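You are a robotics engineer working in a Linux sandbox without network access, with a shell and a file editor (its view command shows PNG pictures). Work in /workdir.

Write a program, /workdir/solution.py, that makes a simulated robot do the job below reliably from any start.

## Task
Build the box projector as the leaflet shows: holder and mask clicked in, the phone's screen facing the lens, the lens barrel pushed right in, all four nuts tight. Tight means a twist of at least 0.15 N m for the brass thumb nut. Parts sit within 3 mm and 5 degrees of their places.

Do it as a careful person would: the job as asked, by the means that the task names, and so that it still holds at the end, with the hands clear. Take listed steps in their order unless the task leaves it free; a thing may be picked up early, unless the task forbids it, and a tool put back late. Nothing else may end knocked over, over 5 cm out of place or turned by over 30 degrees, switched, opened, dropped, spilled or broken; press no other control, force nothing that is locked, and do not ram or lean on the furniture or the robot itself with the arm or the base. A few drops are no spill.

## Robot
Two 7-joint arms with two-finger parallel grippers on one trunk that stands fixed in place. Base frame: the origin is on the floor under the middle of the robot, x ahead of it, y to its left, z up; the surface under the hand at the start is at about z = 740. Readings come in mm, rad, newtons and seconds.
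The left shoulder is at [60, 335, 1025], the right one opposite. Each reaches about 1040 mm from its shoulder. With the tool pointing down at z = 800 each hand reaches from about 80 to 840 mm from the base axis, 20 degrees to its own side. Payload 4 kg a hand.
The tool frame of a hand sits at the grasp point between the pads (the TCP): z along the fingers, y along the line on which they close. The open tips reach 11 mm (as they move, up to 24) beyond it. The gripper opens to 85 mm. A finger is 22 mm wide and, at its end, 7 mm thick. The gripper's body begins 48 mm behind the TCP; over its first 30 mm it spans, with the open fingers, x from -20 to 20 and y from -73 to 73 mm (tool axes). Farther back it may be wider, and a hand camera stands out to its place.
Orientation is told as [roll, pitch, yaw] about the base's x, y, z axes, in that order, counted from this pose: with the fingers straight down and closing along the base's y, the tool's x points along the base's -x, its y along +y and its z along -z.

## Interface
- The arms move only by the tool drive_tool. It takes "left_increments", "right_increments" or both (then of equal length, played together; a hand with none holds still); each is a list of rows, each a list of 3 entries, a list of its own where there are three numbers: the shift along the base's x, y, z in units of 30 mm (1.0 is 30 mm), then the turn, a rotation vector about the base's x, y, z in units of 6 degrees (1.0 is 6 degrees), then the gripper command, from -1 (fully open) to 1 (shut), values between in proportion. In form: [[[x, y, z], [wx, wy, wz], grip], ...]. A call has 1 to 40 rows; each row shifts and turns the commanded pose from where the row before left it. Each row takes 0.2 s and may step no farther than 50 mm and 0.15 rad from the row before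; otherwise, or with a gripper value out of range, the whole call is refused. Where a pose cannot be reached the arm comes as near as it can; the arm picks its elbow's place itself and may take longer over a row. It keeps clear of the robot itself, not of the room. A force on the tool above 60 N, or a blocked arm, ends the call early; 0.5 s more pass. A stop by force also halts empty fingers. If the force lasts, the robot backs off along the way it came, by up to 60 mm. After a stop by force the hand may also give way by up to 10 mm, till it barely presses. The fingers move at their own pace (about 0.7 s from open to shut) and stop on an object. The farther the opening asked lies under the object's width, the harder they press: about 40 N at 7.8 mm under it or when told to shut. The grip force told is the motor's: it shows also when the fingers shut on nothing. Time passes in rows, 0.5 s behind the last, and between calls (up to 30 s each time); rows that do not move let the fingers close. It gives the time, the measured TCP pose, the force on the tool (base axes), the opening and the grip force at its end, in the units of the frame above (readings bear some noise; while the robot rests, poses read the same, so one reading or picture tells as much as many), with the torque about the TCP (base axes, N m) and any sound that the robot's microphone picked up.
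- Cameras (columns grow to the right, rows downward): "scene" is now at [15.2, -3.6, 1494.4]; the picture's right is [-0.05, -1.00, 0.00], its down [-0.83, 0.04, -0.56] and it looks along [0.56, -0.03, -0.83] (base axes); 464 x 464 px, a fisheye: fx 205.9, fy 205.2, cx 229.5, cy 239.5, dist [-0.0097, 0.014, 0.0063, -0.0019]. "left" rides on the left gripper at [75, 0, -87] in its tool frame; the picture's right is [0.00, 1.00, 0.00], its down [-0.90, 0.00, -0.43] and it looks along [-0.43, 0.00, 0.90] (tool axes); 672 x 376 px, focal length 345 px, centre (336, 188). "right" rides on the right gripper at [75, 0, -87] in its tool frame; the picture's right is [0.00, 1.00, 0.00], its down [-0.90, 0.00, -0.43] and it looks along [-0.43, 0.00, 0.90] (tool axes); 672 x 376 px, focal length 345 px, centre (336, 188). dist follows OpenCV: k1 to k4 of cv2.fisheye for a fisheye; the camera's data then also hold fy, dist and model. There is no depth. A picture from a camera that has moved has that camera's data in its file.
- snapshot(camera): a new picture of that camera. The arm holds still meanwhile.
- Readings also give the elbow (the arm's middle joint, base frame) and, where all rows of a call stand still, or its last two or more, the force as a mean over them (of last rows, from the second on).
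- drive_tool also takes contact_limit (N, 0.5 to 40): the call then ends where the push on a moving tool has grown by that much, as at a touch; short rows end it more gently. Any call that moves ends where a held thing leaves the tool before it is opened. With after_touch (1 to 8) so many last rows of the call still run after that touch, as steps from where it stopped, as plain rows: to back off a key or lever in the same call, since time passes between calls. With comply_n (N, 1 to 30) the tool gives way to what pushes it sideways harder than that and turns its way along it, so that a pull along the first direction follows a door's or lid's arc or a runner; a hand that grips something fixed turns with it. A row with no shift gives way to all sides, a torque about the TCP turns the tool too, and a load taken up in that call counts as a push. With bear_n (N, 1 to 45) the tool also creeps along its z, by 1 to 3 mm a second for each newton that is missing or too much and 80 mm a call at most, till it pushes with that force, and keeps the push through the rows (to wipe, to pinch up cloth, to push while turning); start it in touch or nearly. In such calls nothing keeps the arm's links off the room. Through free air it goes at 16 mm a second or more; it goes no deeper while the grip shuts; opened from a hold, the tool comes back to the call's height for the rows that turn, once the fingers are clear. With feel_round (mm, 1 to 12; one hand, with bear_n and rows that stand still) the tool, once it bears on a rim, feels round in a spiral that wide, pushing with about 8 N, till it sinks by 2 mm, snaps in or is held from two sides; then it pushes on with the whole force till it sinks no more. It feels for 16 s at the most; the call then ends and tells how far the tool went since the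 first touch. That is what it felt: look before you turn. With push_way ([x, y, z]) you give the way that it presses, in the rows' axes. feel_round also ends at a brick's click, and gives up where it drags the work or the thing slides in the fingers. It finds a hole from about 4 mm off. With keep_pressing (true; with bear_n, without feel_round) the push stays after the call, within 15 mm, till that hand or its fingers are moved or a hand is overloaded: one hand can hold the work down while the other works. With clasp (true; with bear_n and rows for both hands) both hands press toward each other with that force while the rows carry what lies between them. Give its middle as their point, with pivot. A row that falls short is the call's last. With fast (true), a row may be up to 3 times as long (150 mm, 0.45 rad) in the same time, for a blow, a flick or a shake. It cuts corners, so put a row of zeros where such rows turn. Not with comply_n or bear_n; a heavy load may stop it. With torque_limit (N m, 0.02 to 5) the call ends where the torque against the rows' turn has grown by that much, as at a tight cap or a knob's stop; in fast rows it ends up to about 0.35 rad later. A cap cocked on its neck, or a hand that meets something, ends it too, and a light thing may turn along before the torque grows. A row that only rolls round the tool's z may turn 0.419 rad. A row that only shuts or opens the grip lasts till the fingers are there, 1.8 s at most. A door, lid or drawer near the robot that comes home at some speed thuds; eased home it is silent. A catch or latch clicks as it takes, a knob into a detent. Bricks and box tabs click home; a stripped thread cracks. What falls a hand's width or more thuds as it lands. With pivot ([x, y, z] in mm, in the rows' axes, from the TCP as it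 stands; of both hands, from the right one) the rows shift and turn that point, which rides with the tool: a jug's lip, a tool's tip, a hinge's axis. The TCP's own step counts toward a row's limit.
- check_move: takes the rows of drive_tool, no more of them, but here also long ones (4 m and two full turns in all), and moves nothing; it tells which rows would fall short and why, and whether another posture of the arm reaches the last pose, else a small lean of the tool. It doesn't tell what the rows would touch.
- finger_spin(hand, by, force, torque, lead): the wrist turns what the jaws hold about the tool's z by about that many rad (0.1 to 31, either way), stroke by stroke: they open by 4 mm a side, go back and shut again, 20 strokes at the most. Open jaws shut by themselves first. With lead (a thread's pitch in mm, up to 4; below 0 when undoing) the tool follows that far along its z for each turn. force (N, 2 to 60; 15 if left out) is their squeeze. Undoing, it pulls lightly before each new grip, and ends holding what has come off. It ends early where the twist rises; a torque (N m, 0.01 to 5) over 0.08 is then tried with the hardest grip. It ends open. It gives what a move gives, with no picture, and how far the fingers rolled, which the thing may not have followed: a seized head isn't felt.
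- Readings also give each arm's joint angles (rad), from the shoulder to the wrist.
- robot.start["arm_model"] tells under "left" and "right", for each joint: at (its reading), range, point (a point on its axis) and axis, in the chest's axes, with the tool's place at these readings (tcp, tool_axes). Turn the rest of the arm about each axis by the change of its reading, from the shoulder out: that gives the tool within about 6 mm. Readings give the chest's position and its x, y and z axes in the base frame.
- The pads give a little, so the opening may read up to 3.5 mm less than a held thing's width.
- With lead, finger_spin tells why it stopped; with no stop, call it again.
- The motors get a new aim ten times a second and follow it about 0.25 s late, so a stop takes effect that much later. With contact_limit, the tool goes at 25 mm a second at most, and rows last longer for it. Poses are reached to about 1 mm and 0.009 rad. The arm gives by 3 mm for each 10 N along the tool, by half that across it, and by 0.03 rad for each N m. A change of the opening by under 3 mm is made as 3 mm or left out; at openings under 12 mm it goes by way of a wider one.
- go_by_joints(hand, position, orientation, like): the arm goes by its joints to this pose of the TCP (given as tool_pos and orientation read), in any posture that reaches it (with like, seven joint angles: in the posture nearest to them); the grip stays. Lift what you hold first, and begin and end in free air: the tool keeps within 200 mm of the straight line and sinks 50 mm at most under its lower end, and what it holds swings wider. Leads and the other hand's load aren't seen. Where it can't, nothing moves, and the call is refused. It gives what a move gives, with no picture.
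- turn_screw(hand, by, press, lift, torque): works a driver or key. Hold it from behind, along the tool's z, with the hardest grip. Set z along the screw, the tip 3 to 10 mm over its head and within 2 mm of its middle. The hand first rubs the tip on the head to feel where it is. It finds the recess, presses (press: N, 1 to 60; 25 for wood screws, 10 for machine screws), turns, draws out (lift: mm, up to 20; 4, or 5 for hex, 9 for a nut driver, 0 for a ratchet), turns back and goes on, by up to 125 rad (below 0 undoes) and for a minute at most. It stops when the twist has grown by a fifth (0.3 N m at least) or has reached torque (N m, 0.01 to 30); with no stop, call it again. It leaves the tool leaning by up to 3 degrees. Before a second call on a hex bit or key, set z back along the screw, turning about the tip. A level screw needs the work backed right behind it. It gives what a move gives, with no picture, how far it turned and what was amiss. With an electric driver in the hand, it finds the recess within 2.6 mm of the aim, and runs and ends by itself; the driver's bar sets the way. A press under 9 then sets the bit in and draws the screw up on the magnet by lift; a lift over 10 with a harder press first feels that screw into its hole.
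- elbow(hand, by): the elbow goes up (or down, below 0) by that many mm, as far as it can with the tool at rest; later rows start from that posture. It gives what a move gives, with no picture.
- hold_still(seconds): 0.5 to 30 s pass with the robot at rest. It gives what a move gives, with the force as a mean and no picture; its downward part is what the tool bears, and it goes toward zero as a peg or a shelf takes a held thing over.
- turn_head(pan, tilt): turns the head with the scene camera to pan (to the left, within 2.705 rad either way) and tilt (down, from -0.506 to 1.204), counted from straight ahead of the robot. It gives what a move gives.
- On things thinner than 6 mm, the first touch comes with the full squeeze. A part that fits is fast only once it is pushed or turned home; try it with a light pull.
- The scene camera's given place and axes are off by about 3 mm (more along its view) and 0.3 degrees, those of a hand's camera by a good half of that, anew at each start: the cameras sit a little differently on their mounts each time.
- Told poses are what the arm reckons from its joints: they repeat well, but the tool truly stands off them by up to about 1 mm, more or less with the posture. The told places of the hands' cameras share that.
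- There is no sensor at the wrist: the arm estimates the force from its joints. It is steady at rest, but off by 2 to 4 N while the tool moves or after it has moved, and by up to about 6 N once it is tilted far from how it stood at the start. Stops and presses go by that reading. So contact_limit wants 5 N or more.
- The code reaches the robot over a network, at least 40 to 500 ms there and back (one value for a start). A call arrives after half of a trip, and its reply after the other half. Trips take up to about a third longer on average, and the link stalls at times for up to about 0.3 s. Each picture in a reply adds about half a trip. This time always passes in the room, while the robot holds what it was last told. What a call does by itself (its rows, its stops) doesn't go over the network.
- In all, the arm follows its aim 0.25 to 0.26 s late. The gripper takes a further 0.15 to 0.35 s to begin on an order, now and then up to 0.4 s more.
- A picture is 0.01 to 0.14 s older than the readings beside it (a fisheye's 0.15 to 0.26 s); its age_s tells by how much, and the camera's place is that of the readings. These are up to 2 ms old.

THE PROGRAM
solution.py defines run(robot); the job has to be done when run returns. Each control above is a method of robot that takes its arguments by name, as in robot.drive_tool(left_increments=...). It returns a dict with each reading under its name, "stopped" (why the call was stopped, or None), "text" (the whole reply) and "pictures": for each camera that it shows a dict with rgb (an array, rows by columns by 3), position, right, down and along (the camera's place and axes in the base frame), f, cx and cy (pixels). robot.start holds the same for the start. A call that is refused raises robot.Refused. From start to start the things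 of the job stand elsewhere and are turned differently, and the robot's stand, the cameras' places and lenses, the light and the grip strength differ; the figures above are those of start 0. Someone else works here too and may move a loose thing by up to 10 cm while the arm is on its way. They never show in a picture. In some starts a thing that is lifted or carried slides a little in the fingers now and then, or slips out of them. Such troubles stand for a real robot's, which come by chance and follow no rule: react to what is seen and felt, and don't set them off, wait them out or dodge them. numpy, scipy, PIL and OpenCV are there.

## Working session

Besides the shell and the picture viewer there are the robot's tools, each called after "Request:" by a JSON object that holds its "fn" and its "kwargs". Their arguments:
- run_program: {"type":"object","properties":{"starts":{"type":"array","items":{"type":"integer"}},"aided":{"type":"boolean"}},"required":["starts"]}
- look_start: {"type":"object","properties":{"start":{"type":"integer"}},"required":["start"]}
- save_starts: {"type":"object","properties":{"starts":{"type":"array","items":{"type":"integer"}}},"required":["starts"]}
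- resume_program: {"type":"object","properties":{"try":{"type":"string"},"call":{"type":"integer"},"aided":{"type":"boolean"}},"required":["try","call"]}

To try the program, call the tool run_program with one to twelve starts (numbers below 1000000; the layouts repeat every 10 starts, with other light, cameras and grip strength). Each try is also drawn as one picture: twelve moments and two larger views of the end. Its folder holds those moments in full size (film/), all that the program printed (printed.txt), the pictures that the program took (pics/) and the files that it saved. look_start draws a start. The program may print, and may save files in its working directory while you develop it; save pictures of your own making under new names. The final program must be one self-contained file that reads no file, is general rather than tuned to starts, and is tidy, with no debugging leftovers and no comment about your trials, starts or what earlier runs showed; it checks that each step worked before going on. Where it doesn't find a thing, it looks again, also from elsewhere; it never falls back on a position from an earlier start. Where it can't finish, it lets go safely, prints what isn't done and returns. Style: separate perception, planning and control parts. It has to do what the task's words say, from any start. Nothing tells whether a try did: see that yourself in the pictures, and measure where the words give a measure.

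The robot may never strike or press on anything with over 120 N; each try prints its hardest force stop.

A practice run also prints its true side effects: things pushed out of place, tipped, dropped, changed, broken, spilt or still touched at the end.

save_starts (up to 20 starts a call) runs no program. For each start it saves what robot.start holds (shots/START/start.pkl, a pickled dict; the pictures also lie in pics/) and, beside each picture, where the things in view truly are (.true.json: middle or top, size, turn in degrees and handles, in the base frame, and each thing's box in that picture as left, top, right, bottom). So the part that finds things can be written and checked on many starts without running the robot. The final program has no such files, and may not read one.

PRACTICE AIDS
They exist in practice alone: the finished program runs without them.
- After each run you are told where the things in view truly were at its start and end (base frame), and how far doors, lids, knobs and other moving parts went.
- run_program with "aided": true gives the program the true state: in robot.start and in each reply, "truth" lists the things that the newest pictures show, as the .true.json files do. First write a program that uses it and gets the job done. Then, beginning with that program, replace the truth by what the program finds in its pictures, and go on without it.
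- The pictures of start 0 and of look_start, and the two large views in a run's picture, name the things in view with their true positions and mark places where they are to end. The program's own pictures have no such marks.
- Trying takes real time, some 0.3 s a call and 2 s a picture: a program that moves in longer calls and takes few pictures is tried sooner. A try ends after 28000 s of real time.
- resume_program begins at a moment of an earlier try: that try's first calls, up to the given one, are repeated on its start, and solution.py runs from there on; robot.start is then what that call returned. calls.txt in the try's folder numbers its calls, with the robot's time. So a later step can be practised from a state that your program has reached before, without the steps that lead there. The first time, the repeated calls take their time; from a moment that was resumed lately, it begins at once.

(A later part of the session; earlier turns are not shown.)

```bash
cd /workdir; ls runs | tail -20; cat dev/common.py
```

```text
011_start0
012_start0
013_start0
014_start101
014_start102
014_start104
014_start105
014_start108
015_start103
015_start104
016_start110
016_start111
016_start112
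016_start113
016_start114
016_start115
016_start116
016_start117
016_start118
016_start119
import pickle,os
note=lambda *a:None
for _f in ['s1_geometry.py','s2_kit.py','s3_perception.py','s4_planning.py','s5_control.py','s6_job.py']:
    if os.path.exists('/workdir/dev/'+_f): exec(compile(open('/workdir/dev/'+_f).read(),_f,'exec'))
from v import load,sheet,rect,bgr
np.set_printoptions(precision=2,suppress=True,linewidth=200)
BASES={0:(560,55),1:(610,155),2:(560,-45),3:(610,105),4:(560,55),5:(610,155),6:(610,5),7:(610,55),8:(610,155),9:(560,5)}
def trueB(s): return pose_of((*BASES[s%10],761),turn(Z,-90))
def camera_pose(p): return pose_of(p['position'],camera_axes(p))
def on_tool(s,side):
    d=pickle.load(open(f'/workdir/shots/{s}/start.pkl','rb'))
    tool=pose_of(d[side+'_tool_pos'],Rotation.from_euler('xyz',d[side+'_orientation']).as_matrix()@TOOL_DOWN)
    return inverse(tool)@camera_pose(d['pictures'][side])
ME=pickle.load(open('/workdir/dev/me.pkl','rb'))
def vw(s,n,run='007_start%d',side=None):
    p=load(run%s if '%' in run else run,n); side=side or p.get('side','left')
    ot=on_tool(s,side); v=View(p,inverse(trueB(s))@camera_pose(p)@inverse(ot),ot@ME[s,side[0].upper()],p.get('opening',85)); v.truth=p.get('truth'); return v
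def draw(shape,pose,view,screens=(),s=2,im=None,col=(0,255,0)):
    if im is None: im=cv2.resize(view.rgb[...,::-1],None,fx=s,fy=s,interpolation=cv2.INTER_CUBIC)
    e,px,n=visible_edges(shape,pose,view,screens)
    for u in px: cv2.circle(im,(int(round((u[0]+.5)*s-.5)),int(round((u[1]+.5)*s-.5))),0 if s<2 else 1,col,-1)
    return im
def zoom(shape,pose,view,w=440,h=330,screens=()):
    e,px,n=visible_edges(shape,pose,view,screens)
    lo,hi=px.min(0)-8,px.max(0)+8; s=min(w/(hi-lo)[0],h/(hi-lo)[1],6); c=(lo+hi)/2
    M=np.array([[s,0,w/2-s*c[0]],[0,s,h/2-s*c[1]]]); im=cv2.warpAffine(view.rgb[...,::-1].copy(),M,(w,h),flags=cv2.INTER_CUBIC)
    for u in px@M[:,:2].T+M[:,2]: cv2.circle(im,(int(round(u[0])),int(round(u[1]))),1,(0,255,0),-1)
    return im
def kin(s,side):
    d=pickle.load(open(f'/workdir/shots/{s}/start.pkl','rb'))
    tool=pose_of(d[side+'_tool_pos'],Rotation.from_euler('xyz',d[side+'_orientation']).as_matrix()@TOOL_DOWN)
    k=Kinematics(d['arm_model'][side],pose_of(d['chest position'],np.array(d['chest axes']).T),tool); k.side=side; k.frame=trueB(s); return k
def true_parts(s):
    """approximate poses in B from the saved truth"""
    tr={}
    for n in ['Ls0','Ls1','Ls2','Ls3','Lc0']:
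        for t in load('007_start%d'%s,n)['truth']: tr[(t['name'],tuple(t['centre']))]=t
    out=[]; iB=inverse(trueB(s))
    for (n,c),t in tr.items():
        k=POST if 'post' in n else NUT if 'nut' in n else LID if 'lid' in n else HOLDER if 'holder' in n else None
        if k is None: continue
        R=turn(Z,t['yaw'])
        if k is POST and t['tilt']==90: R=R@turn(X,90)
        if k is HOLDER and t['tilt']==90: R=R@turn(Y,90)
        out.append((k,iB@pose_of(c,R)))
    if s==0: out.append((NUT,iB@pose_of((690,233,756))))
    if s==8: out.append((NUT,iB@pose_of((708,323,756))))
    for k in (PHONE,MASK,BLUE,RED,LENS,BARREL): out+=[(k,r) for r in k.racks]
    return out
def describe(t):
    z=t[:3,2]; return 'tilt %3.0f camup %4.1f camdir %4.0f'%(np.degrees(np.arccos(-z[2].clip(-1,1))),t[2,0],np.degrees(np.arctan2(t[1,0],t[0,0])))
def lv(run,n):
    p=load(run,'v%03d'%n); v=View(p,p['tool'],p['mount'],p['opening'],p.get('wood',USUAL_WOOD)); v.truth=p['truth']; v.frame=p['frame']; v.side=p['side']; return v
```

```bash
cd /workdir/dev; for s in 110 112 113 114 115 116 117 118 119; do echo "=== $s"; ./lg 016 $s | grep -E 'TROUBLE|RETRY|GAVE|END' | cut -c1-140 | awk '{printf "%s | ", $0} END {print ""}'; done
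```

```text
=== 110
[135 332 1454 251] RETRY | [153 357 1508 255] RETRY | [171 378 1551 257] RETRY | [189 401 1604 263] RETRY | [215 432 1659 266] RETRY | [237 457 1708 269] RETRY | [255 479 1751 271] RETRY | [273 501 1788 274] RETRY | [291 523 1825 276] RETRY | [412 747 2071 290] RETRY | [459 837 2174 293] RETRY | [507 932 2272 296] TROUBLE the post lies otherwise than it seemed | [789 1431 2762 328] TROUBLE the nut lies otherwise than it seemed | [853 1608 2990 333] TROUBLE the nut sits askew in the fingers | [904 1786 3284 336] TROUBLE the nut lies otherwise than it seemed | [911 1806 3305 337] TROUBLE the nut lies otherwise than it seemed | [918 1820 3324 338] TROUBLE the nut lies otherwise than it seemed | [920 1824 3327 338] GAVE UP the nut could not be fitted | [925 1841 3341 339] TROUBLE the nut lies otherwise than it seemed | [932 1863 3364 339] TROUBLE the nut lies otherwise than it seemed | [939 1883 3380 340] TROUBLE the nut lies otherwise than it seemed | [941 1888 3384 340] GAVE UP the nut could not be fitted | [943 1895 3391 340] END real 3391.098636865616 | 
=== 112
[134 326 1386 235] RETRY | [148 344 1421 236] RETRY | [162 361 1457 238] RETRY | [180 382 1496 240] RETRY | [194 399 1527 241] RETRY | [208 417 1561 243] RETRY | [226 438 1596 245] RETRY | [244 458 1634 247] RETRY | [258 476 1672 249] RETRY | [280 500 1716 251] RETRY | [281 502 1720 251] TROUBLE the phone does not go in | [436 799 2004 269] RETRY | [526 971 2173 276] TROUBLE the post lies otherwise than it seemed | [983 2332 4284 321] TROUBLE the nut does not get tight | [1002 2366 4324 324] RETRY | [1003 2368 4328 324] TROUBLE the nut is stuck | [1016 2392 4348 326] TROUBLE the nut lies otherwise than it seemed | [1017 2394 4349 326] GAVE UP the nut could not be fitted | [1019 2400 4351 326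] END real 4351.261805057526 | 
=== 113
[229 502 2097 569] RETRY | [295 621 2246 577] TROUBLE no way to bring a post to its place | [328 686 2344 632] TROUBLE no way to bring a post to its place | [360 775 2430 676] TROUBLE no way to bring a post to its place | [360 775 2430 676] GAVE UP the post could not be fitted | [601 1210 2824 704] TROUBLE the nut lies otherwise than it seemed | [611 1229 2837 707] TROUBLE the nut lies otherwise than it seemed | [650 1282 2893 711] RETRY | [672 1301 2924 713] RETRY | [690 1316 2946 714] TROUBLE the arm did not get there | [701 1344 2971 714] GAVE UP the nut could not be fitted | [706 1355 2980 717] TROUBLE the nut lies otherwise than it seemed | [714 1377 2993 719] TROUBLE the nut lies otherwise than it seemed | [721 1397 3003 721] TROUBLE the nut lies otherwise than it seemed | [723 1401 3005 721] GAVE UP the nut could not be fitted | [728 1412 3012 723] TROUBLE the nut lies otherwise than it seemed | [735 1431 3024 725] TROUBLE the nut lies otherwise than it seemed | [742 1450 3034 726] TROUBLE the nut lies otherwise than it seemed | [744 1454 3036 726] GAVE UP the nut could not be fitted | [749 1468 3046 727] TROUBLE the nut lies otherwise than it seemed | [756 1490 3060 728] TROUBLE the nut lies otherwise than it seemed | [763 1510 3075 730] TROUBLE the nut lies otherwise than it seemed | [765 1514 3077 730] GAVE UP the nut could not be fitted | [767 1519 3081 730] END real 3081.0331406593323 | 
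=== 114
[133 307 1558 306] RETRY | [151 326 1592 308] RETRY | [165 341 1622 310] RETRY | [179 356 1659 311] RETRY | [193 372 1689 313] RETRY | [211 390 1725 315] RETRY | [229 409 1758 318] RETRY | [247 427 1792 320] RETRY | [265 445 1828 323] RETRY | [283 465 1865 327] RETRY | [284 467 1868 327] TROUBLE the phone does not go in | [359 622 1998 335] RETRY | [365 627 2005 335] RETRY | [371 633 2012 336] RETRY | [377 639 2018 336] RETRY | [383 644 2025 337] RETRY | [469 794 2185 344] RETRY | [560 950 2331 352] TROUBLE the post lies otherwise than it seemed | [751 1248 2632 368] RETRY | [962 1749 3425 389] TROUBLE no free way for the arm | [1040 2056 4005 396] END real 4005.43248462677 | 
=== 115
[235 498 1428 204] RETRY | [371 751 1787 219] RETRY | [493 960 2029 232] RETRY | [562 1074 2148 240] TROUBLE the lid is no longer in its place | [802 1909 3278 300] END real 3278.3331496715546 | 
=== 116
[379 867 2052 270] RETRY | [796 2236 4166 311] TROUBLE the nut does not get tight | [837 2431 4410 315] END real 4409.670377254486 | 
=== 117
[225 529 1661 259] RETRY | [290 671 1880 266] RETRY | [342 774 1984 271] TROUBLE the post lies otherwise than it seemed | [659 1417 2648 304] TROUBLE the nut is no longer in its place | [682 1472 2681 307] TROUBLE the nut is no longer in its place | [705 1527 2713 311] TROUBLE the nut is no longer in its place | [707 1532 2715 311] GAVE UP the nut could not be fitted | [745 1608 2759 315] TROUBLE the nut is no longer in its place | [768 1658 2788 318] TROUBLE the nut lies otherwise than it seemed | [877 2220 3856 326] TROUBLE the nut does not get tight | [914 2310 4017 329] END real 4016.8853998184204 | 
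=== 118
[93 245 1558 348] TROUBLE the holder is no longer in its place | [281 650 1981 393] RETRY | [367 805 2166 400] TROUBLE the arm was stopped on its way: stopped (left hand): the held thing left the tool; the commanded pose is now the  | [415 916 2248 415] TROUBLE the post lies otherwise than it seemed | [416 919 2249 415] GAVE UP the post could not be fitted | [829 2099 4006 460] TROUBLE the nut does not get tight | [890 2559 4632 465] TROUBLE the nut does not get tight | [951 2993 5097 469] TROUBLE the nut does not get tight | [953 2997 5098 469] GAVE UP the nut could not be fitted | [957 3012 5104 469] END real 5104.385934114456 | 
=== 119
[232 513 1463 208] RETRY | [369 745 1788 222] RETRY | [764 1991 3482 269] TROUBLE the nut does not get tight | [823 2384 4189 273] TROUBLE the nut does not get tight | [883 2882 4819 277] TROUBLE the nut does not get tight | [885 2885 4820 277] GAVE UP the nut could not be fitted | [888 2897 4825 278] END real 4825.189018011093 | 
```

```bash
cd /workdir/dev; ./lg 016 110 780 945 | grep -v '] \. ' | cut -c1-220; echo; ./lg 016 113 285 365 | grep -v '] \. ' | cut -c1-200
```

```text
[782 1413 2750 326] anchor left [0. 0. 0. 0. 0. 0.] q 0.00 0
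[782 1413 2750 326] anchor right [0.08 0.24 0.04 -0. -0. 0.02] q 0.98 69
[782 1413 2750 326] HOME lid [0.47 0.26 -0.21 0.24 -0.06 0.05] q 0.76 448 TRUE-fit [1. 0. 0.] yaw -90.0 tilt 0
[782 1413 2752 328] CARRY nut left [-177.98 127.86 -5.63] -> [98. 70. 88.]
[789 1431 2762 328] approach nut [-0.7 -1.76 -1. -6.13 2.86 -0.02] q 0.81 77 TRUE-fit [30.7 -42.1 1.6] yaw -167.0 tilt 0
[789 1431 2762 328] TROUBLE the nut lies otherwise than it seemed
[791 1435 2765 330] CARRY nut left [-148.96 84.81 -5.45] -> [98. 70. 88.]
[796 1446 2771 330] approach nut [-1.55 -0.22 -3.59 -2.75 -0.8 0.] q 0.97 51 TRUE-fit [2.5 -0.6 4.] yaw -167.0 tilt 0
[799 1450 2774 330] approach nut [-1.17 -0.35 -2.48 -2.64 -0.81 0.41] q 0.89 98 TRUE-fit [2.1 -0.5 2.9] yaw -167.0 tilt 0
[804 1463 2788 330] watch [93.95 -132.75 190.61] -75.00000000000004
[809 1472 2796 330] anchor left [-0.19 0.46 -0.54 -0.01 -0.01 0.08] q 0.92 86
[809 1472 2796 330] anchor right [-0.58 0.42 -0.44 0. 0. 0.12] q 0.94 80
[809 1472 2796 330] sight nut slid [0.33 0.64 2.63 -1.41 0.74 -0.01] off [1.08 0.6 35.44 -1.22 0.63 0.03] q 0.68 101 TRUE-fit [-0.1 -0.6 0.6] yaw -92.0 tilt 2
[813 1475 2801 330] anchor left [0.14 0.3 -0.1 -0. 0. -0.04] q 0.98 75
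[813 1475 2801 330] anchor right [-0.06 0.12 -0.11 0. 0.01 0.02] q 0.93 80
[813 1475 2801 331] sight nut slid [0.21 0.17 0.25 0.8 0.09 0.01] off [-0.43 0.23 11.63 0.49 -0.31 -0.05] q 0.79 100 TRUE-fit [0.4 -0.2 0.4] yaw -92.0 tilt 2
[815 1479 2810 331] slide to -1.5999999999999996 at [0.42 -0.28 5.81 -0.06 0.07 -0.04] F [0.3, -1.6, 1.5]
[818 1481 2817 331] anchor left [0.11 -0.29 0.02 -0. 0.01 -0.] q 0.99 73
[818 1481 2817 331] anchor right [0.03 0.08 -0.16 0. 0.01 -0.01] q 0.93 80
[818 1481 2817 331] sight nut slid [-0.11 -0.12 -0.48 -0.09 0.1 -0.] off [0.03 -0.06 5.32 -0.22 -0.12 -0.04] q 0.76 101 TRUE-fit [-0. 0.1 -0.3] yaw -92.0 tilt 0
[822 1547 2943 331] anchor left [0. 0. 0. 0. 0. 0.] q 0.00 0
[822 1547 2943 331] anchor right [-0.11 -0.11 0.05 -0. 0.01 -0.] q 0.93 80
[822 1547 2943 331] spun 15.882 False [0.12 0.27 2.9 0.4 0.02 -0.04] q 0.86 tool [97.57 69.83 114.14] TRUE-fit [-0.1 -1.3 0.1] yaw 80.0 tilt 0
[826 1551 2946 331] anchor left [0. 0. 0. 0. 0. 0.] q 0.00 0
[826 1551 2946 331] anchor right [-0.08 0.03 -0.03 0. 0.01 0.01] q 0.94 80
[826 1551 2946 331] HOME nut [-0.01 0.18 2.54 -0.08 0.44 0.01] q 0.70 163 TRUE-fit [0. -1. 3.] yaw 80.0 tilt 0
[826 1551 2947 332] CARRY nut left [-210.96 -79.88 -5.44] -> [-98. 70. 88.]
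[832 1569 2957 332] approach nut [-1.16 -0.64 -1.22 0.15 0.4 0.07] q 0.94 81 TRUE-fit [2.1 -0.5 1.7] yaw -54.0 tilt 0
[835 1574 2960 332] approach nut [-1.22 -0.73 -1.34 0.23 0.77 0.2] q 0.91 162 TRUE-fit [2.2 -0.4 1.8] yaw -54.0 tilt 0
[840 1591 2974 333] watch [118.75 79.95 190.61] 15.000000000000005
[845 1601 2982 333] anchor left [-0.51 -0.39 0.32 -0. 0. -0.05] q 1.00 53
[845 1601 2982 333] anchor right [0.43 -0.22 0.55 0.01 0. -0.25] q 0.98 68
[845 1601 2982 333] sight nut slid [-0.55 -0.04 1.55 0.18 0.35 -0.] off [-1.72 0.08 34.19 0.12 0.59 -0.19] q 0.69 118 TRUE-fit [-0.3 -0.1 0.8] yaw 141.0 tilt 1
[849 1605 2986 333] anchor left [-0.15 -0.05 -0.03 -0. 0. 0.06] q 1.00 54
[849 1605 2986 333] anchor right [0.04 -0.02 0.06 0.01 -0. 0.02] q 0.98 65
[849 1605 2986 333] sight nut slid [-0.4 -0.09 0.2 0.01 1.58 -0.01] off [-0.03 0.39 11.8 -0.16 1.66 0.27] q 0.76 114 TRUE-fit [0. -0.4 0.2] yaw 141.0 tilt 0
[853 1608 2990 333] anchor left [0.11 0.3 0.21 -0. 0. 0.03] q 0.99 54
[853 1608 2990 333] anchor right [-0.17 0.07 -0.22 0.01 0. -0.] q 0.98 63
[853 1608 2990 333] sight nut slid [-0.04 -0.06 0.09 0.04 -0.01 -0.] off [-0.08 -0.38 11.14 -0.01 0.16 -0.27] q 0.77 114 TRUE-fit [0.1 -0.6 0.9] yaw 141.0 tilt 1
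[853 1608 2990 333] TROUBLE the nut sits askew in the fingers
[863 1643 3015 334] CARRY nut left [-212.33 -80.3 -5.31] -> [-98. 70. 88.]
[868 1651 3019 334] approach nut [-0.58 0.35 -1.22 0.06 0.41 -0.23] q 0.96 81 TRUE-fit [0.9 -1.1 1.5] yaw -55.0 tilt 0
[871 1655 3022 334] approach nut [-0.73 0.37 -1.03 0.12 0.72 -0.42] q 0.87 162 TRUE-fit [1.1 -1.1 1.3] yaw -55.0 tilt 0
[876 1668 3033 335] watch [-49. -138.67 190.61] -90.00000000000003
[881 1677 3041 335] anchor left [-0.08 0.08 -0.11 -0. -0. -0.06] q 1.00 63
[881 1677 3041 335] anchor right [0.21 -0.3 0.44 0. -0.01 0.16] q 1.00 73
[881 1677 3041 335] sight nut slid [0.05 0.41 0.58 -0.45 0.39 -0.] off [0.36 0.99 33.81 -0.06 0.09 -0.13] q 0.78 116 TRUE-fit [0.6 0. 1.2] yaw 51.0 tilt 1
[885 1681 3046 335] anchor left [-0.01 -0.41 0.02 0. 0. 0.03] q 1.00 57
[885 1681 3046 335] anchor right [-0.16 -0.07 -0. -0. -0. 0.04] q 1.00 65
[885 1681 3046 335] sight nut slid [0.05 0.16 0.08 0.74 0.08 0.] off [0.16 0.21 10.77 0.44 -0.04 0.31] q 0.82 117 TRUE-fit [-0.2 -0.2 1.2] yaw 51.0 tilt 1
[887 1685 3054 335] slide to -1.5999999999999996 at [0.1 -0.45 4.27 0.06 -0.12 -0.21] F [-1.1, -1.9, 1.6]
[890 1686 3061 335] anchor left [-0.05 0.27 -0.01 -0. 0. 0.05] q 1.00 56
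[890 1686 3061 335] anchor right [0.04 0.13 -0.03 0. -0. 0.05] q 1.00 65
[890 1686 3061 335] sight nut slid [0.01 0.13 0.44 -0.32 0.23 -0.] off [0.2 -0.51 4.71 -0.32 -0.15 -0.26] q 0.80 114 TRUE-fit [-0.2 0.5 0.3] yaw 52.0 tilt 0
[894 1753 3253 335] anchor left [0.92 0.12 0.03 -0. 0. 0.03] q 1.00 27
[894 1753 3253 335] anchor right [0.29 -0.21 0.05 -0. 0. -0.02] q 1.00 65
[894 1753 3254 336] spun 15.882 False [0.32 0.39 1.72 -0.29 -0.06 -0.26] q 0.81 tool [-97.98 69.6 113.51] TRUE-fit [0.7 -1.4 1.3] yaw -132.0 tilt 0
[898 1757 3258 336] anchor left [-0.27 0.7 0.04 -0. 0. 0.09] q 1.00 29
[898 1757 3258 336] anchor right [0.02 0.01 0. -0. -0. -0.] q 1.00 65
[898 1757 3258 336] HOME nut [0.36 0.21 1.67 -0.2 0.04 0.] q 0.89 164 TRUE-fit [1. -1. 3.] yaw -132.0 tilt 0
[898 1757 3259 336] CARRY nut left [-178.68 126.1 -6.63] -> [98. -70. 88.]
[904 1786 3284 336] approach nut [1.79 1.44 0.23 7.57 -5.9 0.19] q 0.91 82 TRUE-fit [79.9 -58.5 97.4] yaw -132.0 tilt 0
[904 1786 3284 336] TROUBLE the nut lies otherwise than it seemed
[906 1790 3289 337] CARRY nut left [-176.89 127.55 -6.4] -> [98. -70. 88.]
[911 1806 3305 337] approach nut [-1.6 -0.7 -0.13 -1.84 6.21 0.04] q 0.94 81 TRUE-fit [81.5 -57.8 97.5] yaw -132.0 tilt 0
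[911 1806 3305 337] TROUBLE the nut lies otherwise than it seemed
[913 1810 3310 338] CARRY nut left [-178.49 126.85 -6.54] -> [98. -70. 88.]
[918 1820 3324 338] approach nut [0.81 -1.78 -0.28 -8.45 0.02 44.63] q 0.85 67 TRUE-fit [80.7 -56.1 97.8] yaw -132.0 tilt 0
[918 1820 3324 338] TROUBLE the nut lies otherwise than it seemed
[920 1824 3327 338] GAVE UP the nut could not be fitted
[920 1824 3328 339] CARRY nut left [-177.68 125.07 -6.82] -> [-98. -70. 88.]
[925 1841 3341 339] approach nut [-0.85 3.33 -0.54 15.07 6.31 -0.38] q 0.94 67 TRUE-fit [81.5 -59.4 98.4] yaw -132.0 tilt 0
[925 1841 3341 339] TROUBLE the nut lies otherwise than it seemed
[927 1845 3345 339] CARRY nut left [-178.53 128.4 -7.36] -> [-98. -70. 88.]
[932 1863 3364 339] approach nut [1.5 -2.17 3.11 -12.8 -11.77 0.11] q 0.78 83 TRUE-fit [80. -57.2 95.2] yaw -132.0 tilt 0
[932 1863 3364 339] TROUBLE the nut lies otherwise than it seemed
[934 1867 3368 340] CARRY nut left [-177.03 126.22 -4.25] -> [-98. -70. 88.]
[939 1883 3380 340] approach nut [-1.37 1.63 -3.16 9.08 9.78 -0.13] q 0.93 68 TRUE-fit [81.4 -58.9 98.4] yaw -132.0 tilt 0
[939 1883 3380 340] TROUBLE the nut lies otherwise than it seemed
[941 1888 3384 340] GAVE UP the nut could not be fitted
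[943 1895 3391 340] END real 3391.098636865616

[285 599 2207 573] slide to 7 at [-0.55 -0.17 5.84 0.1 0.01 0.03] F [1.3, -0.7, -0.1]
[286 601 2210 573] slide to -9.0 at [-0.18 0.63 2.73 0.1 -0.1 0.03] F [1.9, 0.4, 1.1]
[287 614 2233 573] felt round [-0.94 -1.06 -0.06 0.67 0.25 0.14]
[290 615 2237 573] anchor left [0.01 -0.94 0.06 -0.03 0.01 -0.06] q 0.93 144
[290 615 2237 573] anchor right [0.27 -0.72 0.08 0.01 -0. -0.12] q 0.95 221
[290 615 2237 573] sight post slid [0.08 0.05 -0.2 0.09 -0.43 -0.04] off [-0.91 -0.03 -0.33 0.66 -0.2 0.48] q 0.86 166 TRUE-fit [-0.1 0. 0.3] yaw -180.0 tilt 1
[295 621 2242 573] anchor left [-0.08 0.16 0.21 -0.01 0. -0.02] q 0.95 190
[295 621 2242 573] anchor right [-0.02 0.02 -0.06 -0. 0. -0.02] q 0.96 213
[295 621 2242 574] HOME post [-0.65 0.32 -0.37 -0. 0.22 0.2] q 0.91 296 TRUE-fit [-1. 0. 0.] yaw -180.0 tilt 0
[295 621 2246 577] TROUBLE no way to bring a post to its place
[328 686 2324 612] detected post [94.45 70.09 27.88] [-0.03 -0.01 1.] q 0.63 135
[328 686 2344 632] TROUBLE no way to bring a post to its place
[360 775 2414 661] detected post [-99.01 70.62 27.96] [0.01 0. 1.] q 0.79 173
[360 775 2430 676] TROUBLE no way to bring a post to its place
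[360 775 2430 676] GAVE UP the post could not be fitted
[360 775 2432 678] CARRY blue panel right [335. 132.4 25.97] -> [0. 70. 38.]
```

```bash
cd /workdir/dev; for s in 110 112 113 114 115 116 117 118 119; do echo "=== $s"; ./lg 016 $s 0 100 | grep -E 'detected' | cut -c1-140 ; done
```

```text
=== 110
[66 170 572 96] detected lid [-321.65 101.67 -0.01] [-0.01 0. 1.] q 0.79 2113
[66 170 811 143] detected holder [-75.12 149.74 4.28] [0. 0. 1.] q 0.82 2317
[66 170 830 147] detected nut [-267.83 -34.04 -5.45] [0. 0. 1.] q 0.80 754
[66 170 830 147] detected nut [-177.98 127.86 -5.63] [0. -0. 1.] q 0.80 585
[66 170 830 147] detected nut [-210.96 -79.88 -5.44] [0. 0. 1.] q 0.77 996
[66 170 830 147] detected nut [-148.96 84.81 -5.45] [0. -0. 1.] q 0.75 675
[66 170 943 169] detected post [-449.09 -21.01 27.38] [-0. 0. 1.] q 0.76 708
[66 170 943 169] detected post [-84.88 -218.51 18.69] [-0. -0. 1.] q 0.74 795
[66 170 962 172] detected post [-355.58 -149.91 18.25] [-0.01 0.01 1.] q 0.71 579
[66 170 1278 243] detected post [-398.96 -165.76 -11.24] [0.01 1. -0.] q 0.84 434
=== 112
[66 167 447 67] detected lid [-321.45 102.13 0.05] [0. -0. 1.] q 0.85 2072
[66 167 681 113] detected holder [-74.96 150.42 3.78] [-0. 0. 1.] q 0.91 2373
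[66 167 702 117] detected nut [-167.88 98.04 -4.97] [0. -0. 1.] q 0.87 654
[66 167 702 117] detected nut [-167.84 42.11 -4.89] [0. -0. 1.] q 0.86 1194
[66 167 702 117] detected nut [-167.97 -13.9 -5.07] [0. -0. 1.] q 0.85 1245
[66 167 702 117] detected nut [-159.74 -201.44 -13.66] [-0. -0. 1.] q 0.82 340
[66 167 852 147] detected post [-410.65 -141.71 19.19] [-0. -0.01 1.] q 0.76 486
[66 167 852 147] detected post [-295.62 -136.63 19.06] [-0. -0. 1.] q 0.75 623
[66 167 867 150] detected post [-364.98 -115.78 18.6] [0. -0.01 1.] q 0.68 649
[66 167 1219 227] detected post [-181.71 -153.53 -10.99] [0. 1. -0.] q 0.81 999
=== 113
[64 142 482 92] detected lid [-399.45 104.27 0.43] [0.01 0. 1.] q 0.71 1380
[64 142 682 132] detected holder [-75.04 150.13 3.87] [0. 0. 1.] q 0.82 2143
[64 142 703 136] detected nut [-229.89 64.12 -5.5] [0. 0. 1.] q 0.82 842
[64 142 704 136] detected nut [-178.11 -18.84 -5.82] [0. -0. 1.] q 0.80 1121
[64 142 704 136] detected nut [-167.94 42.15 -5.63] [0. -0. 1.] q 0.78 1142
[64 142 719 139] detected nut [-196.2 -182.67 -14.28] [-0. -0.01 1.] q 0.62 301
[64 142 853 165] detected post [-412.62 -60.2 26.87] [0. 0. 1.] q 0.73 537
[64 142 878 170] detected post [-65.32 -221.91 18.37] [0. -0. 1.] q 0.68 732
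[64 142 893 173] detected post [-317.67 -128.87 18.25] [0.01 0. 1.] q 0.63 619
[64 142 1758 547] detected post [357.72 183.46 0.36] [-0.34 0.94 -0.] q 0.65 96
=== 114
[66 158 578 94] detected lid [-321.39 102.01 -0.19] [-0. 0. 1.] q 0.82 2108
[66 158 915 161] detected holder [-35.76 180.92 3.18] [-0. 0. 1.] q 0.86 2213
[66 158 943 166] detected nut [-212.83 -34.91 -5.35] [0. -0. 1.] q 0.89 1065
[66 158 943 166] detected nut [-167.58 134. -5.13] [0. -0. 1.] q 0.85 547
[66 158 943 166] detected nut [-167.75 42.07 -5.4] [0. -0. 1.] q 0.82 1227
[66 158 1254 238] detected nut [-206.18 -107.23 -10.12] [0.02 0.78 0.63] q 0.80 683
[66 158 1296 255] detected post [-442.73 -145.21 18.43] [-0. 0.01 1.] q 0.79 447
[66 158 1306 259] detected post [-210.51 -230.31 18.62] [0.01 0. 1.] q 0.70 421
[66 158 1315 263] detected post [-342.61 -118.36 18.85] [-0. 0. 1.] q 0.70 619
[66 158 1398 298] detected post [-323.19 -157.27 -11.2] [0. 1. -0.] q 0.88 449
=== 115
[66 146 557 92] detected lid [-321.82 101.89 -0.09] [0. -0. 1.] q 0.82 2009
[66 146 760 132] detected holder [-148.06 171.62 3.62] [-0.09 0.01 1.] q 0.86 1726
[66 146 786 137] detected nut [-180.03 -34.94 -5.36] [0. -0. 1.] q 0.90 1066
[66 146 786 137] detected nut [-168.01 42.06 -5.41] [0. -0. 1.] q 0.88 1139
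[66 146 786 137] detected nut [-168.05 98.04 -5.36] [0. 0. 1.] q 0.88 667
[66 146 916 163] detected nut [-218.73 -108.68 -10.38] [-0.13 0.64 0.75] q 0.89 598
[66 146 1019 184] detected post [-355.85 -60.06 27.91] [0. 0. 1.] q 0.84 852
[66 146 1019 184] detected post [-266.93 -8.07 27.69] [0. -0. 1.] q 0.84 951
[66 146 1019 184] detected post [-418.61 -137.08 18.94] [0. 0. 1.] q 0.82 462
[66 146 1019 184] detected post [-322.3 -147.17 19.03] [-0. 0. 1.] q 0.81 570
=== 116
[60 140 546 88] detected lid [-322.01 102.01 -0.2] [-0. 0. 1.] q 0.84 1940
[60 140 781 135] detected holder [-75.06 150.36 3.97] [0. 0. 1.] q 0.91 1943
[60 140 807 140] detected nut [-160.29 92.22 -5.69] [0. 0. 1.] q 0.89 689
[60 140 807 140] detected nut [-207.07 -25.92 -5.46] [0. 0. 1.] q 0.87 917
[60 140 807 140] detected nut [-168.15 42.12 -5.48] [0. -0. 1.] q 0.87 1057
[60 140 807 140] detected nut [-126.98 -145.49 -14.06] [-0. -0. 1.] q 0.76 529
[60 140 937 166] detected post [-159.37 -204.79 18.63] [0. -0. 1.] q 0.87 649
[60 140 937 166] detected post [-291.16 -8.71 27.14] [0. 0. 1.] q 0.83 787
[60 140 937 166] detected post [-283.67 -147.98 18.42] [-0. -0. 1.] q 0.82 581
[60 140 1237 237] detected post [-396.46 -160.2 -11.96] [-0.01 1. 0.] q 0.90 496
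=== 117
[62 149 548 93] detected lid [-322.09 101.92 -0.06] [0. -0. 1.] q 0.88 1945
[62 149 773 137] detected holder [-75.08 150.27 3.93] [-0. 0. 1.] q 0.92 2142
[62 149 793 141] detected nut [-168.19 98.2 -5.45] [0. -0. 1.] q 0.93 660
[62 149 793 141] detected nut [-146.2 23.14 -5.44] [0. -0. 1.] q 0.91 1293
[62 149 793 141] detected nut [-209.79 -160. -14.63] [0. -0. 1.] q 0.83 283
[62 149 793 141] detected nut [-250.09 -18.86 -5.36] [0. 0. 1.] q 0.77 870
[62 149 956 173] detected post [-180.2 -32.82 27.65] [0. 0. 1.] q 0.85 2281
[62 149 956 173] detected post [-439.13 -10.87 27.83] [0. 0. 1.] q 0.81 688
[62 149 956 173] detected post [-357.93 -116.91 18.08] [0. -0. 1.] q 0.74 653
[62 149 1251 240] detected post [-332.7 -158.03 -11.97] [0. 1. 0.] q 0.89 466
=== 118
[66 141 448 85] detected lid [-321.96 102.01 -0.07] [0.01 -0. 1.] q 0.87 1988
[66 141 1341 281] detected holder [-109.47 194. 0.23] [-1. -0. 0.01] q 0.80 1552
[66 141 1352 286] detected nut [-200.04 -19.86 -5.35] [0. -0. 1.] q 0.92 1003
[66 141 1352 286] detected nut [-155.04 37.07 -5.58] [0. -0. 1.] q 0.90 1199
[66 141 1352 286] detected nut [-179.05 106.08 -5.5] [0. -0. 1.] q 0.88 662
[66 141 1352 286] detected nut [-133.47 -216.68 -14.49] [-0. -0. 1.] q 0.83 369
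[66 141 1392 303] detected post [-370.28 -18.93 27.73] [-0. 0. 1.] q 0.87 861
[66 141 1392 303] detected post [-304.57 -148.79 18.82] [0. -0. 1.] q 0.82 581
[66 141 1392 303] detected post [-418.22 -18.8 27.86] [0. 0. 1.] q 0.77 743
[66 141 1478 344] detected post [-259.76 -156.04 -11.39] [-0. 1. 0.] q 0.91 482
=== 119
[66 162 551 96] detected lid [-411.91 93.02 -0.2] [0. 0. 1.] q 0.87 1335
[66 162 814 148] detected holder [-75.03 150.38 3.96] [0. 0. 1.] q 0.89 2304
[66 162 836 152] detected nut [-212.96 111.05 -5.11] [0. -0. 1.] q 0.92 628
[66 162 836 152] detected nut [-168.03 42.06 -5.13] [0. -0. 1.] q 0.92 1195
[66 162 836 152] detected nut [-168.09 -13.96 -5.17] [0. -0. 1.] q 0.92 1247
[66 162 836 152] detected nut [-232.92 -189.44 -14.06] [0. -0. 1.] q 0.91 246
[66 162 1034 192] detected post [-341.57 -140.44 19.02] [-0. 0. 1.] q 0.88 611
[66 162 1034 192] detected post [-144.27 -169.28 18.85] [0. -0. 1.] q 0.86 696
[66 162 1034 192] detected post [-283.23 -141.99 19.01] [0. 0. 1.] q 0.85 592
[66 162 1034 192] detected post [-392.93 -130.72 19.] [-0. 0. 1.] q 0.76 556
```

```bash
cd /workdir/dev; ./lg 016 117 640 775 | grep -v '] \. ' | grep -v anchor | cut -c1-200; echo; ./lg 016 118 80 130 | grep -v '] \. ' | grep -v anchor| cut -c1-200; echo;  ./lg 016 114 340 400 | grep -v anchor| cut -c1-260
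```

```text
[641 1313 2496 300] slide to -1.5999999999999996 at [0.09 -0.07 5.05 -0.23 0.07 0.1] F [1.1, -0.4, -1.5]
[644 1315 2505 300] sight nut slid [-0.03 -0.02 0.04 -0.31 -0.01 0.] off [0.12 -0.29 5.1 -0.53 0.18 0.01] q 0.82 119 TRUE-fit [-0.1 0.3 -0.1] yaw 92.0 tilt 0
[648 1392 2633 300] spun 13.858 False [0.25 -0.08 2.97 -0.63 0.02 0.01] q 0.72 tool [98.82 70.48 115.2] TRUE-fit [0.7 0.1 0.] yaw 21.0 tilt 0
[652 1397 2636 301] HOME nut [0.32 -0.31 2.96 -0.27 -0.04 0.] q 0.89 163 TRUE-fit [1. 0. 3.] yaw 21.0 tilt 0
[652 1397 2638 303] CARRY nut left [-250.09 -18.86 -5.36] -> [-98. 70. 88.]
[659 1417 2648 304] approach nut [0.35 -0.13 0.11 -0.24 -0.14 -45.17] q 0.22 80 TRUE-fit [0.7 -0. 0.2] yaw 147.0 tilt 0
[659 1417 2648 304] TROUBLE the nut is no longer in its place
[677 1454 2668 305] detected nut [-249.79 -18.69 -5.03] [0. 0. 1.] q 0.92 409
[677 1454 2670 307] CARRY nut left [-249.79 -18.69 -5.03] -> [-98. 70. 88.]
[682 1472 2681 307] approach nut [0.24 -0.08 0.31 -0.37 -0.13 -0.13] q 0.19 81 TRUE-fit [0.5 -0.2 -0.3] yaw 147.0 tilt 0
[682 1472 2681 307] TROUBLE the nut is no longer in its place
[700 1509 2701 309] detected nut [-249.81 -18.72 -5.24] [0. 0. 1.] q 0.91 410
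[700 1509 2703 310] CARRY nut left [-249.81 -18.72 -5.24] -> [-98. 70. 88.]
[705 1527 2713 311] approach nut [0.12 -0.3 0.43 -0.24 0. -0.09] q 0.38 81 TRUE-fit [0.7 0. -0.2] yaw 147.0 tilt 0
[705 1527 2713 311] TROUBLE the nut is no longer in its place
[707 1532 2715 311] GAVE UP the nut could not be fitted
[740 1595 2752 313] detected nut [-249.84 -18.67 -5.25] [-0. -0. 1.] q 0.90 351
[740 1595 2753 314] CARRY nut left [-249.84 -18.67 -5.25] -> [98. -70. 88.]
[745 1608 2759 315] approach nut [0.24 -0.2 0.28 -0.35 -0.24 0.1] q 0.19 81 TRUE-fit [0.6 -0.1 -0.] yaw 147.0 tilt 0
[745 1608 2759 315] TROUBLE the nut is no longer in its place
[763 1644 2779 316] detected nut [-249.88 -18.68 -4.77] [0. 0. 1.] q 0.91 410
[763 1644 2781 318] CARRY nut left [-146.2 23.14 -5.44] -> [98. -70. 88.]
[768 1658 2788 318] approach nut [0.73 0.28 4.68 -1.83 26.71 -12.62] q 0.76 38 TRUE-fit [0.5 -0.4 -4.2] yaw 140.0 tilt 0
[768 1658 2788 318] TROUBLE the nut lies otherwise than it seemed
[770 1663 2791 319] CARRY nut left [-168.19 98.2 -5.45] -> [98. -70. 88.]
[775 1671 2796 319] approach nut [0.32 -0.27 -0.35 -0.16 0.09 -0.1] q 0.96 81 TRUE-fit [0.9 0.1 0.8] yaw -90.0 tilt 0

[84 218 1537 346] CARRY holder right [-0.72 -165.14 27.25] -> [-62. 0. 7.3]
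[93 245 1558 348] approach holder [5.8 0.47 0.16 -0.31 0.51 -8.93] q 0.18 243 TRUE-fit [16.6 0.6 -0.8] yaw -89.0 tilt 90
[93 245 1558 348] TROUBLE the holder is no longer in its place
[113 291 1629 370] detected holder [22.09 -164.37 26.71] [-0. 1. -0.] q 0.77 1183
[113 291 1631 371] CARRY holder right [22.09 -164.37 26.71] -> [-62. 0. 7.3]
[120 336 1655 371] approach holder [0.02 -0.04 -0.63 -0.32 -0.04 0.23] q 0.86 202 TRUE-fit [-0.4 0.3 0.5] yaw -89.0 tilt 90
[123 340 1662 373] approach holder [0.2 0.08 -0.77 -0.43 -0.05 0.14] q 0.75 409 TRUE-fit [-0.6 0.2 0.6] yaw -89.0 tilt 90
[127 350 1670 373] REFUSED go_by_joints was refused: it found no way there; nothing moved [1.02 0.83 -0.54 1.77 1.62 1.35 -2.44] [0.78 1.12 -0.6 0.65 1.03 1.27 1.91]
[129 364 1683 374] watch [-198.75 44.95 190.61] 165.00000000000003

[340 590 1966 333] . drive r {'contact_limit': 8.0} [492.8, -310.3, 841.1] F [-1.7, 0.0, -1.6] T [0.04, -0.17, -0.04] o 28.8 q [-0.51 0.75 -0.87 1.82 0.71 0.93 0.88] 
[341 592 1967 333] . drive r [492.7, -310.0, 841.0] F [-1.7, 0.0, -1.5] T [0.04, -0.16, -0.04] o 4.7 q [-0.51 0.75 -0.87 1.82 0.71 0.93 0.88] 
[342 593 1969 333] . drive r {'contact_limit': 20} [493.6, -309.9, 865.4] F [-1.5, -0.4, -2.2] T [0.15, -0.13, -0.13] o 4.7 q [-0.52 0.71 -0.9 1.78 0.66 1. 0.91] 
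[343 595 1970 333] . drive r [494.6, -309.4, 967.3] F [-2.2, 0.0, -2.5] T [0.14, -0.28, -0.09] o 4.7 q [-0.58 0.58 -1. 1.62 0.51 1.24 1.04] 
[344 601 1975 333] . go_by r dq 0.02 [559.2, 43.4, 964.6] F [-1.3, -0.3, -1.5] T [0.12, -0.17, -0.09] o 4.7 q [0.43 0.9 -0.62 0.83 0.48 1.52 -0.87] 
[344 601 1976 333] watch [6. -173.67 190.61] -90.00000000000003
[345 606 1980 333] . go_by l dq 0.05 [386.5, 49.9, 951.9] F [-1.8, 0.7, -0.1] T [-0.16, -0.41, 0.01] o 85.3 q [0.2 0.66 -1.36 2.15 1.4 1.36 0.9] 
[347 607 1982 333] . look r v119
[349 609 1983 333] . look l v120
[349 609 1984 334] sight mask slid [-0.11 -1.96 -2.13 -2.37 -0.05 -0.24] off [0.45 -2.98 119.6 -2.29 0.02 0.07] q 0.77 403 TRUE-fit [0.3 1.9 0.9] yaw -90.0 tilt 0
[350 614 1988 334] . drive r {'contact_limit': 10} [559.9, 43.1, 859.5] F [-2.1, 1.0, 0.3] T [0.09, -0.28, 0.05] o 4.7 q [0.4 0.96 -0.59 1.07 0.54 1.22 -0.96] 
[352 616 1990 334] . look r v121
[353 616 1990 334] . look l v122
[353 616 1991 334] sight mask slid [-0.19 0.72 0.82 1.97 0.02 -0.28] off [0.45 0.38 15.7 1.81 -0.08 -0.46] q 0.84 379 TRUE-fit [0.2 1.6 0.6] yaw -90.0 tilt 2
[354 617 1992 334] . drive r {'contact_limit': 10} [560.7, 43.8, 857.6] F [-2.5, 1.1, -0.9] T [-0.06, -0.43, -0.02] o 4.7 q [0.4 0.99 -0.61 1.03 0.53 1.25 -0.93] 
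[356 618 1994 334] . look r v123
[357 618 1994 334] . look l v124
[357 618 1995 335] sight mask slid [-0.09 0.09 0. 0.08 0.06 -0.17] off [0.01 0.02 13.24 0.38 0.18 0.47] q 0.81 388 TRUE-fit [-0.5 1. -0.3] yaw -89.0 tilt 1
[358 620 1996 335] . drive r [560.6, 43.4, 853.4] F [-1.8, 0.4, -0.3] T [-0.01, -0.17, -0.04] o 4.7 q [0.4 1. -0.6 1.02 0.53 1.26 -0.93] 
[359 622 1998 335] . drive r {'contact_limit': 10} [561.1, 44.6, 851.6] F [-3.2, -1.1, 7.0] T [-0.09, -0.23, -0.1] o 4.7 q [0.4 1. -0.6 1.03 0.53 1.25 -0.94] 
[359 622 1998 335] slide to 3 at [-0.86 0.18 7.54 0.32 -0.22 -0.1] F [-3.2, -1.1, 7.0]
[359 622 1998 335] RETRY
[360 623 1999 335] . drive r {'contact_limit': 15} [561.2, 45.3, 859.1] F [-1.0, -0.2, -1.2] T [0.16, -0.16, 0.0] o 4.7 q [0.41 0.99 -0.6 1.01 0.52 1.27 -0.93] 
[362 624 2001 335] . look r v125
[363 624 2001 335] . look l v126
[363 624 2002 335] sight mask slid [0.11 0.02 -0.18 -0.15 -0.21 -0.08] off [-1.37 0.09 14.66 -0.17 -0.34 0.08] q 0.89 374 TRUE-fit [-0. 2.2 0.3] yaw -90.0 tilt 0
[364 626 2003 335] . drive r [561.5, 42.9, 854.5] F [-1.2, -0.3, -0.5] T [0.15, -0.2, -0.08] o 4.7 q [0.4 0.99 -0.59 1.03 0.52 1.25 -0.94] 
[365 627 2005 335] . drive r {'contact_limit': 10} [561.2, 43.3, 851.4] F [-2.4, -1.1, 6.0] T [-0.03, -0.15, -0.16] o 4.7 q [0.4 0.99 -0.59 1.04 0.53 1.24 -0.94] 
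[365 627 2005 335] slide to 3 at [0.61 0.75 7.25 0.35 -0.34 -0.34] F [-2.4, -1.1, 6.0]
[365 627 2005 335] RETRY
[366 628 2006 335] . drive r {'contact_limit': 15} [561.0, 43.1, 858.7] F [-1.1, -1.4, -1.4] T [0.16, -0.14, -0.09] o 4.7 q [0.41 0.98 -0.58 1.03 0.52 1.25 -0.95] 
[368 630 2008 335] . look r v127
[369 630 2008 335] . look l v128
[369 630 2009 336] sight mask slid [0.02 -0.03 0.07 0.06 -0.09 -0.12] off [1.24 0.78 14.74 0.61 -0.37 -0.65] q 0.77 384 TRUE-fit [0. 1.1 0.3] yaw -91.0 tilt 1
[370 631 2010 336] . drive r [561.1, 42.0, 854.2] F [-0.9, -0.9, -0.4] T [0.16, -0.08, -0.12] o 4.7 q [0.4 0.99 -0.59 1.03 0.52 1.25 -0.93] 
[371 633 2012 336] . drive r {'contact_limit': 10} [561.4, 43.1, 851.6] F [-2.7, -2.1, 6.9] T [0.1, -0.07, -0.12] o 4.7 q [0.4 0.99 -0.59 1.03 0.52 1.25 -0.93] 
[371 633 2012 336] slide to 3 at [0.37 0.12 7.56 -0.02 -0.2 -0.3] F [-2.7, -2.1, 6.9]
[371 633 2012 336] RETRY
[372 634 2013 336] . drive r {'contact_limit': 15} [560.2, 43.9, 859.1] F [-0.3, -1.0, 0.0] T [0.2, -0.04, -0.11] o 4.7 q [0.41 0.98 -0.59 1.02 0.51 1.26 -0.93] 
[374 636 2015 336] . look r v129
[375 636 2015 336] . look l v130
[375 636 2016 336] sight mask slid [0.12 0.02 0.45 0.06 -0.21 -0.08] off [-0.18 -0.72 15.39 -0.02 -0.31 -0.13] q 0.91 374 TRUE-fit [-0.5 1.9 -0.2] yaw -90.0 tilt 0
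[376 637 2017 336] . drive r [561.5, 44.6, 853.6] F [-0.8, -0.8, 0.4] T [0.2, -0.06, -0.06] o 4.7 q [0.41 0.99 -0.58 1.02 0.51 1.26 -0.93] 
[377 639 2018 336] . drive r {'contact_limit': 10} [561.6, 45.2, 851.7] F [-2.6, -2.0, 8.4] T [0.02, -0.06, 0.07] o 4.7 q [0.41 0.99 -0.58 1.02 0.52 1.25 -0.93] 
[377 639 2018 336] slide to 3 at [-1.54 0.64 8.3 0.03 -0.37 -0.] F [-2.6, -2.0, 8.4]
[377 639 2018 336] RETRY
[378 640 2020 336] . drive r {'contact_limit': 15} [562.2, 45.5, 858.6] F [-1.2, -0.3, -0.5] T [-0.08, -0.08, -0.17] o 4.7 q [0.41 0.99 -0.58 1.01 0.51 1.27 -0.92] 
[380 641 2022 336] . look r v131
[381 641 2022 336] . look l v132
[381 641 2023 337] sight mask slid [0.15 0.03 -0.61 -0.21 -0.22 -0.04] off [-1.53 0.95 14.12 -0.24 -0.26 -0.08] q 0.90 375 TRUE-fit [0.1 1.9 -0.2] yaw -90.0 tilt 0
[382 643 2024 337] . drive r [562.2, 43.1, 854.6] F [-0.7, 0.4, -0.3] T [0.02, -0.16, -0.01] o 4.7 q [0.4 0.98 -0.58 1.04 0.51 1.24 -0.93] 
[383 644 2025 337] . drive r {'contact_limit': 10} [562.3, 43.6, 851.4] F [-2.4, -0.2, 6.2] T [-0.13, -0.2, -0.17] o 4.7 q [0.41 0.99 -0.58 1.04 0.51 1.23 -0.93] 
[383 644 2025 337] slide to 3 at [0.1 1.46 7.11 0.33 -0.09 -0.09] F [-2.4, -0.2, 6.2]
[383 644 2025 337] RETRY
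[384 646 2026 337] . drive r {'contact_limit': 15} [562.2, 43.4, 860.0] F [-1.6, 0.5, 0.2] T [0.01, -0.26, -0.1] o 4.7 q [0.41 0.98 -0.58 1.03 0.5 1.25 -0.92] 
[386 647 2028 337] . look r v133
[387 647 2028 337] . look l v134
[387 647 2029 337] sight mask slid [-0.01 0.04 0.03 0.12 -0.14 -0.19] off [0.14 1.34 15.63 0.25 0.1 -0.23] q 0.85 374 TRUE-fit [-0.6 1.5 0.3] yaw -90.0 tilt 1
[388 649 2030 337] . drive r {'contact_limit': 10} [560.2, 43.6, 857.4] F [-1.1, 0.4, 0.8] T [-0.13, -0.17, -0.03] o 4.7 q [0.41 0.98 -0.58 1.04 0.51 1.24 -0.93] 
[390 650 2031 337] . look r v135
[391 650 2032 337] . look l v136
[391 650 2032 338] sight mask slid [-0. -0.05 0.18 0.08 -0.13 -0.15] off [-0.1 -1.08 12.97 0.37 0.09 -0.2] q 0.84 386 TRUE-fit [-0.3 1. 0.1] yaw -90.0 tilt 1
[392 651 2033 338] . drive r [559.9, 43.7, 853.8] F [-0.5, 0.9, 0.3] T [-0.09, -0.15, -0.08] o 4.7 q [0.41 0.99 -0.58 1.03 0.51 1.25 -0.92] 
[393 653 2035 338] . drive r {'contact_limit': 10} [560.2, 43.7, 847.3] F [-0.5, 1.1, 0.4] T [-0.02, -0.07, 0.11] o 4.7 q [0.4 1. -0.6 1.04 0.53 1.24 -0.93] 
[393 653 2035 338] slide to 3 at [0. -1.12 3.38 -0.03 -0.14 0.27] F [-0.5, 1.1, 0.4]
[394 656 2040 338] . drive r {'contact_limit': 24} [560.0, 43.5, 843.9] F [-1.1, -0.9, 0.6] T [0.11, -0.11, -0.14] o 4.7 q [0.4 1. -0.59 1.04 0.52 1.23 -0.93] ['heard: snap', 'stopped in row 14 (right hand): the force on the tool change']
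[394 656 2040 338] slide to -17.4 at [0.19 -1.42 -0.02 -0.15 -0.14 0.15] F [-1.1, -0.9, 0.6]
[395 657 2041 338] . drive r [560.0, 43.5, 843.9] F [-1.0, 0.1, 0.1] T [0.09, -0.16, -0.12] o 20.9 q [0.4 1. -0.59 1.04 0.52 1.23 -0.93] 
[396 659 2042 338] . drive r [559.8, 43.7, 914.2] F [-1.4, -1.7, -2.1] T [0.37, -0.1, -0.14] o 20.9 q [0.41 0.93 -0.6 0.94 0.48 1.39 -0.89] 
[398 661 2043 338] . look r v137
[399 661 2043 338] . look l v138
[399 661 2044 338] HOME mask [-0.07 -0.52 -0.2 -0.23 0.17 0.29] q 0.87 548 TRUE-fit [-0.6 -0. -0.1] yaw -90.0 tilt 0
[399 661 2045 339] CARRY post left [-442.73 -145.21 18.43] -> [98. 70. 37.]
[400 664 2046 339] . drive r [560.1, 43.5, 914.0] F [-1.4, -1.7, -2.0] T [0.36, -0.1, -0.14] o 85.3 q [0.41 0.93 -0.6 0.94 0.48 1.39 -0.89] 
```

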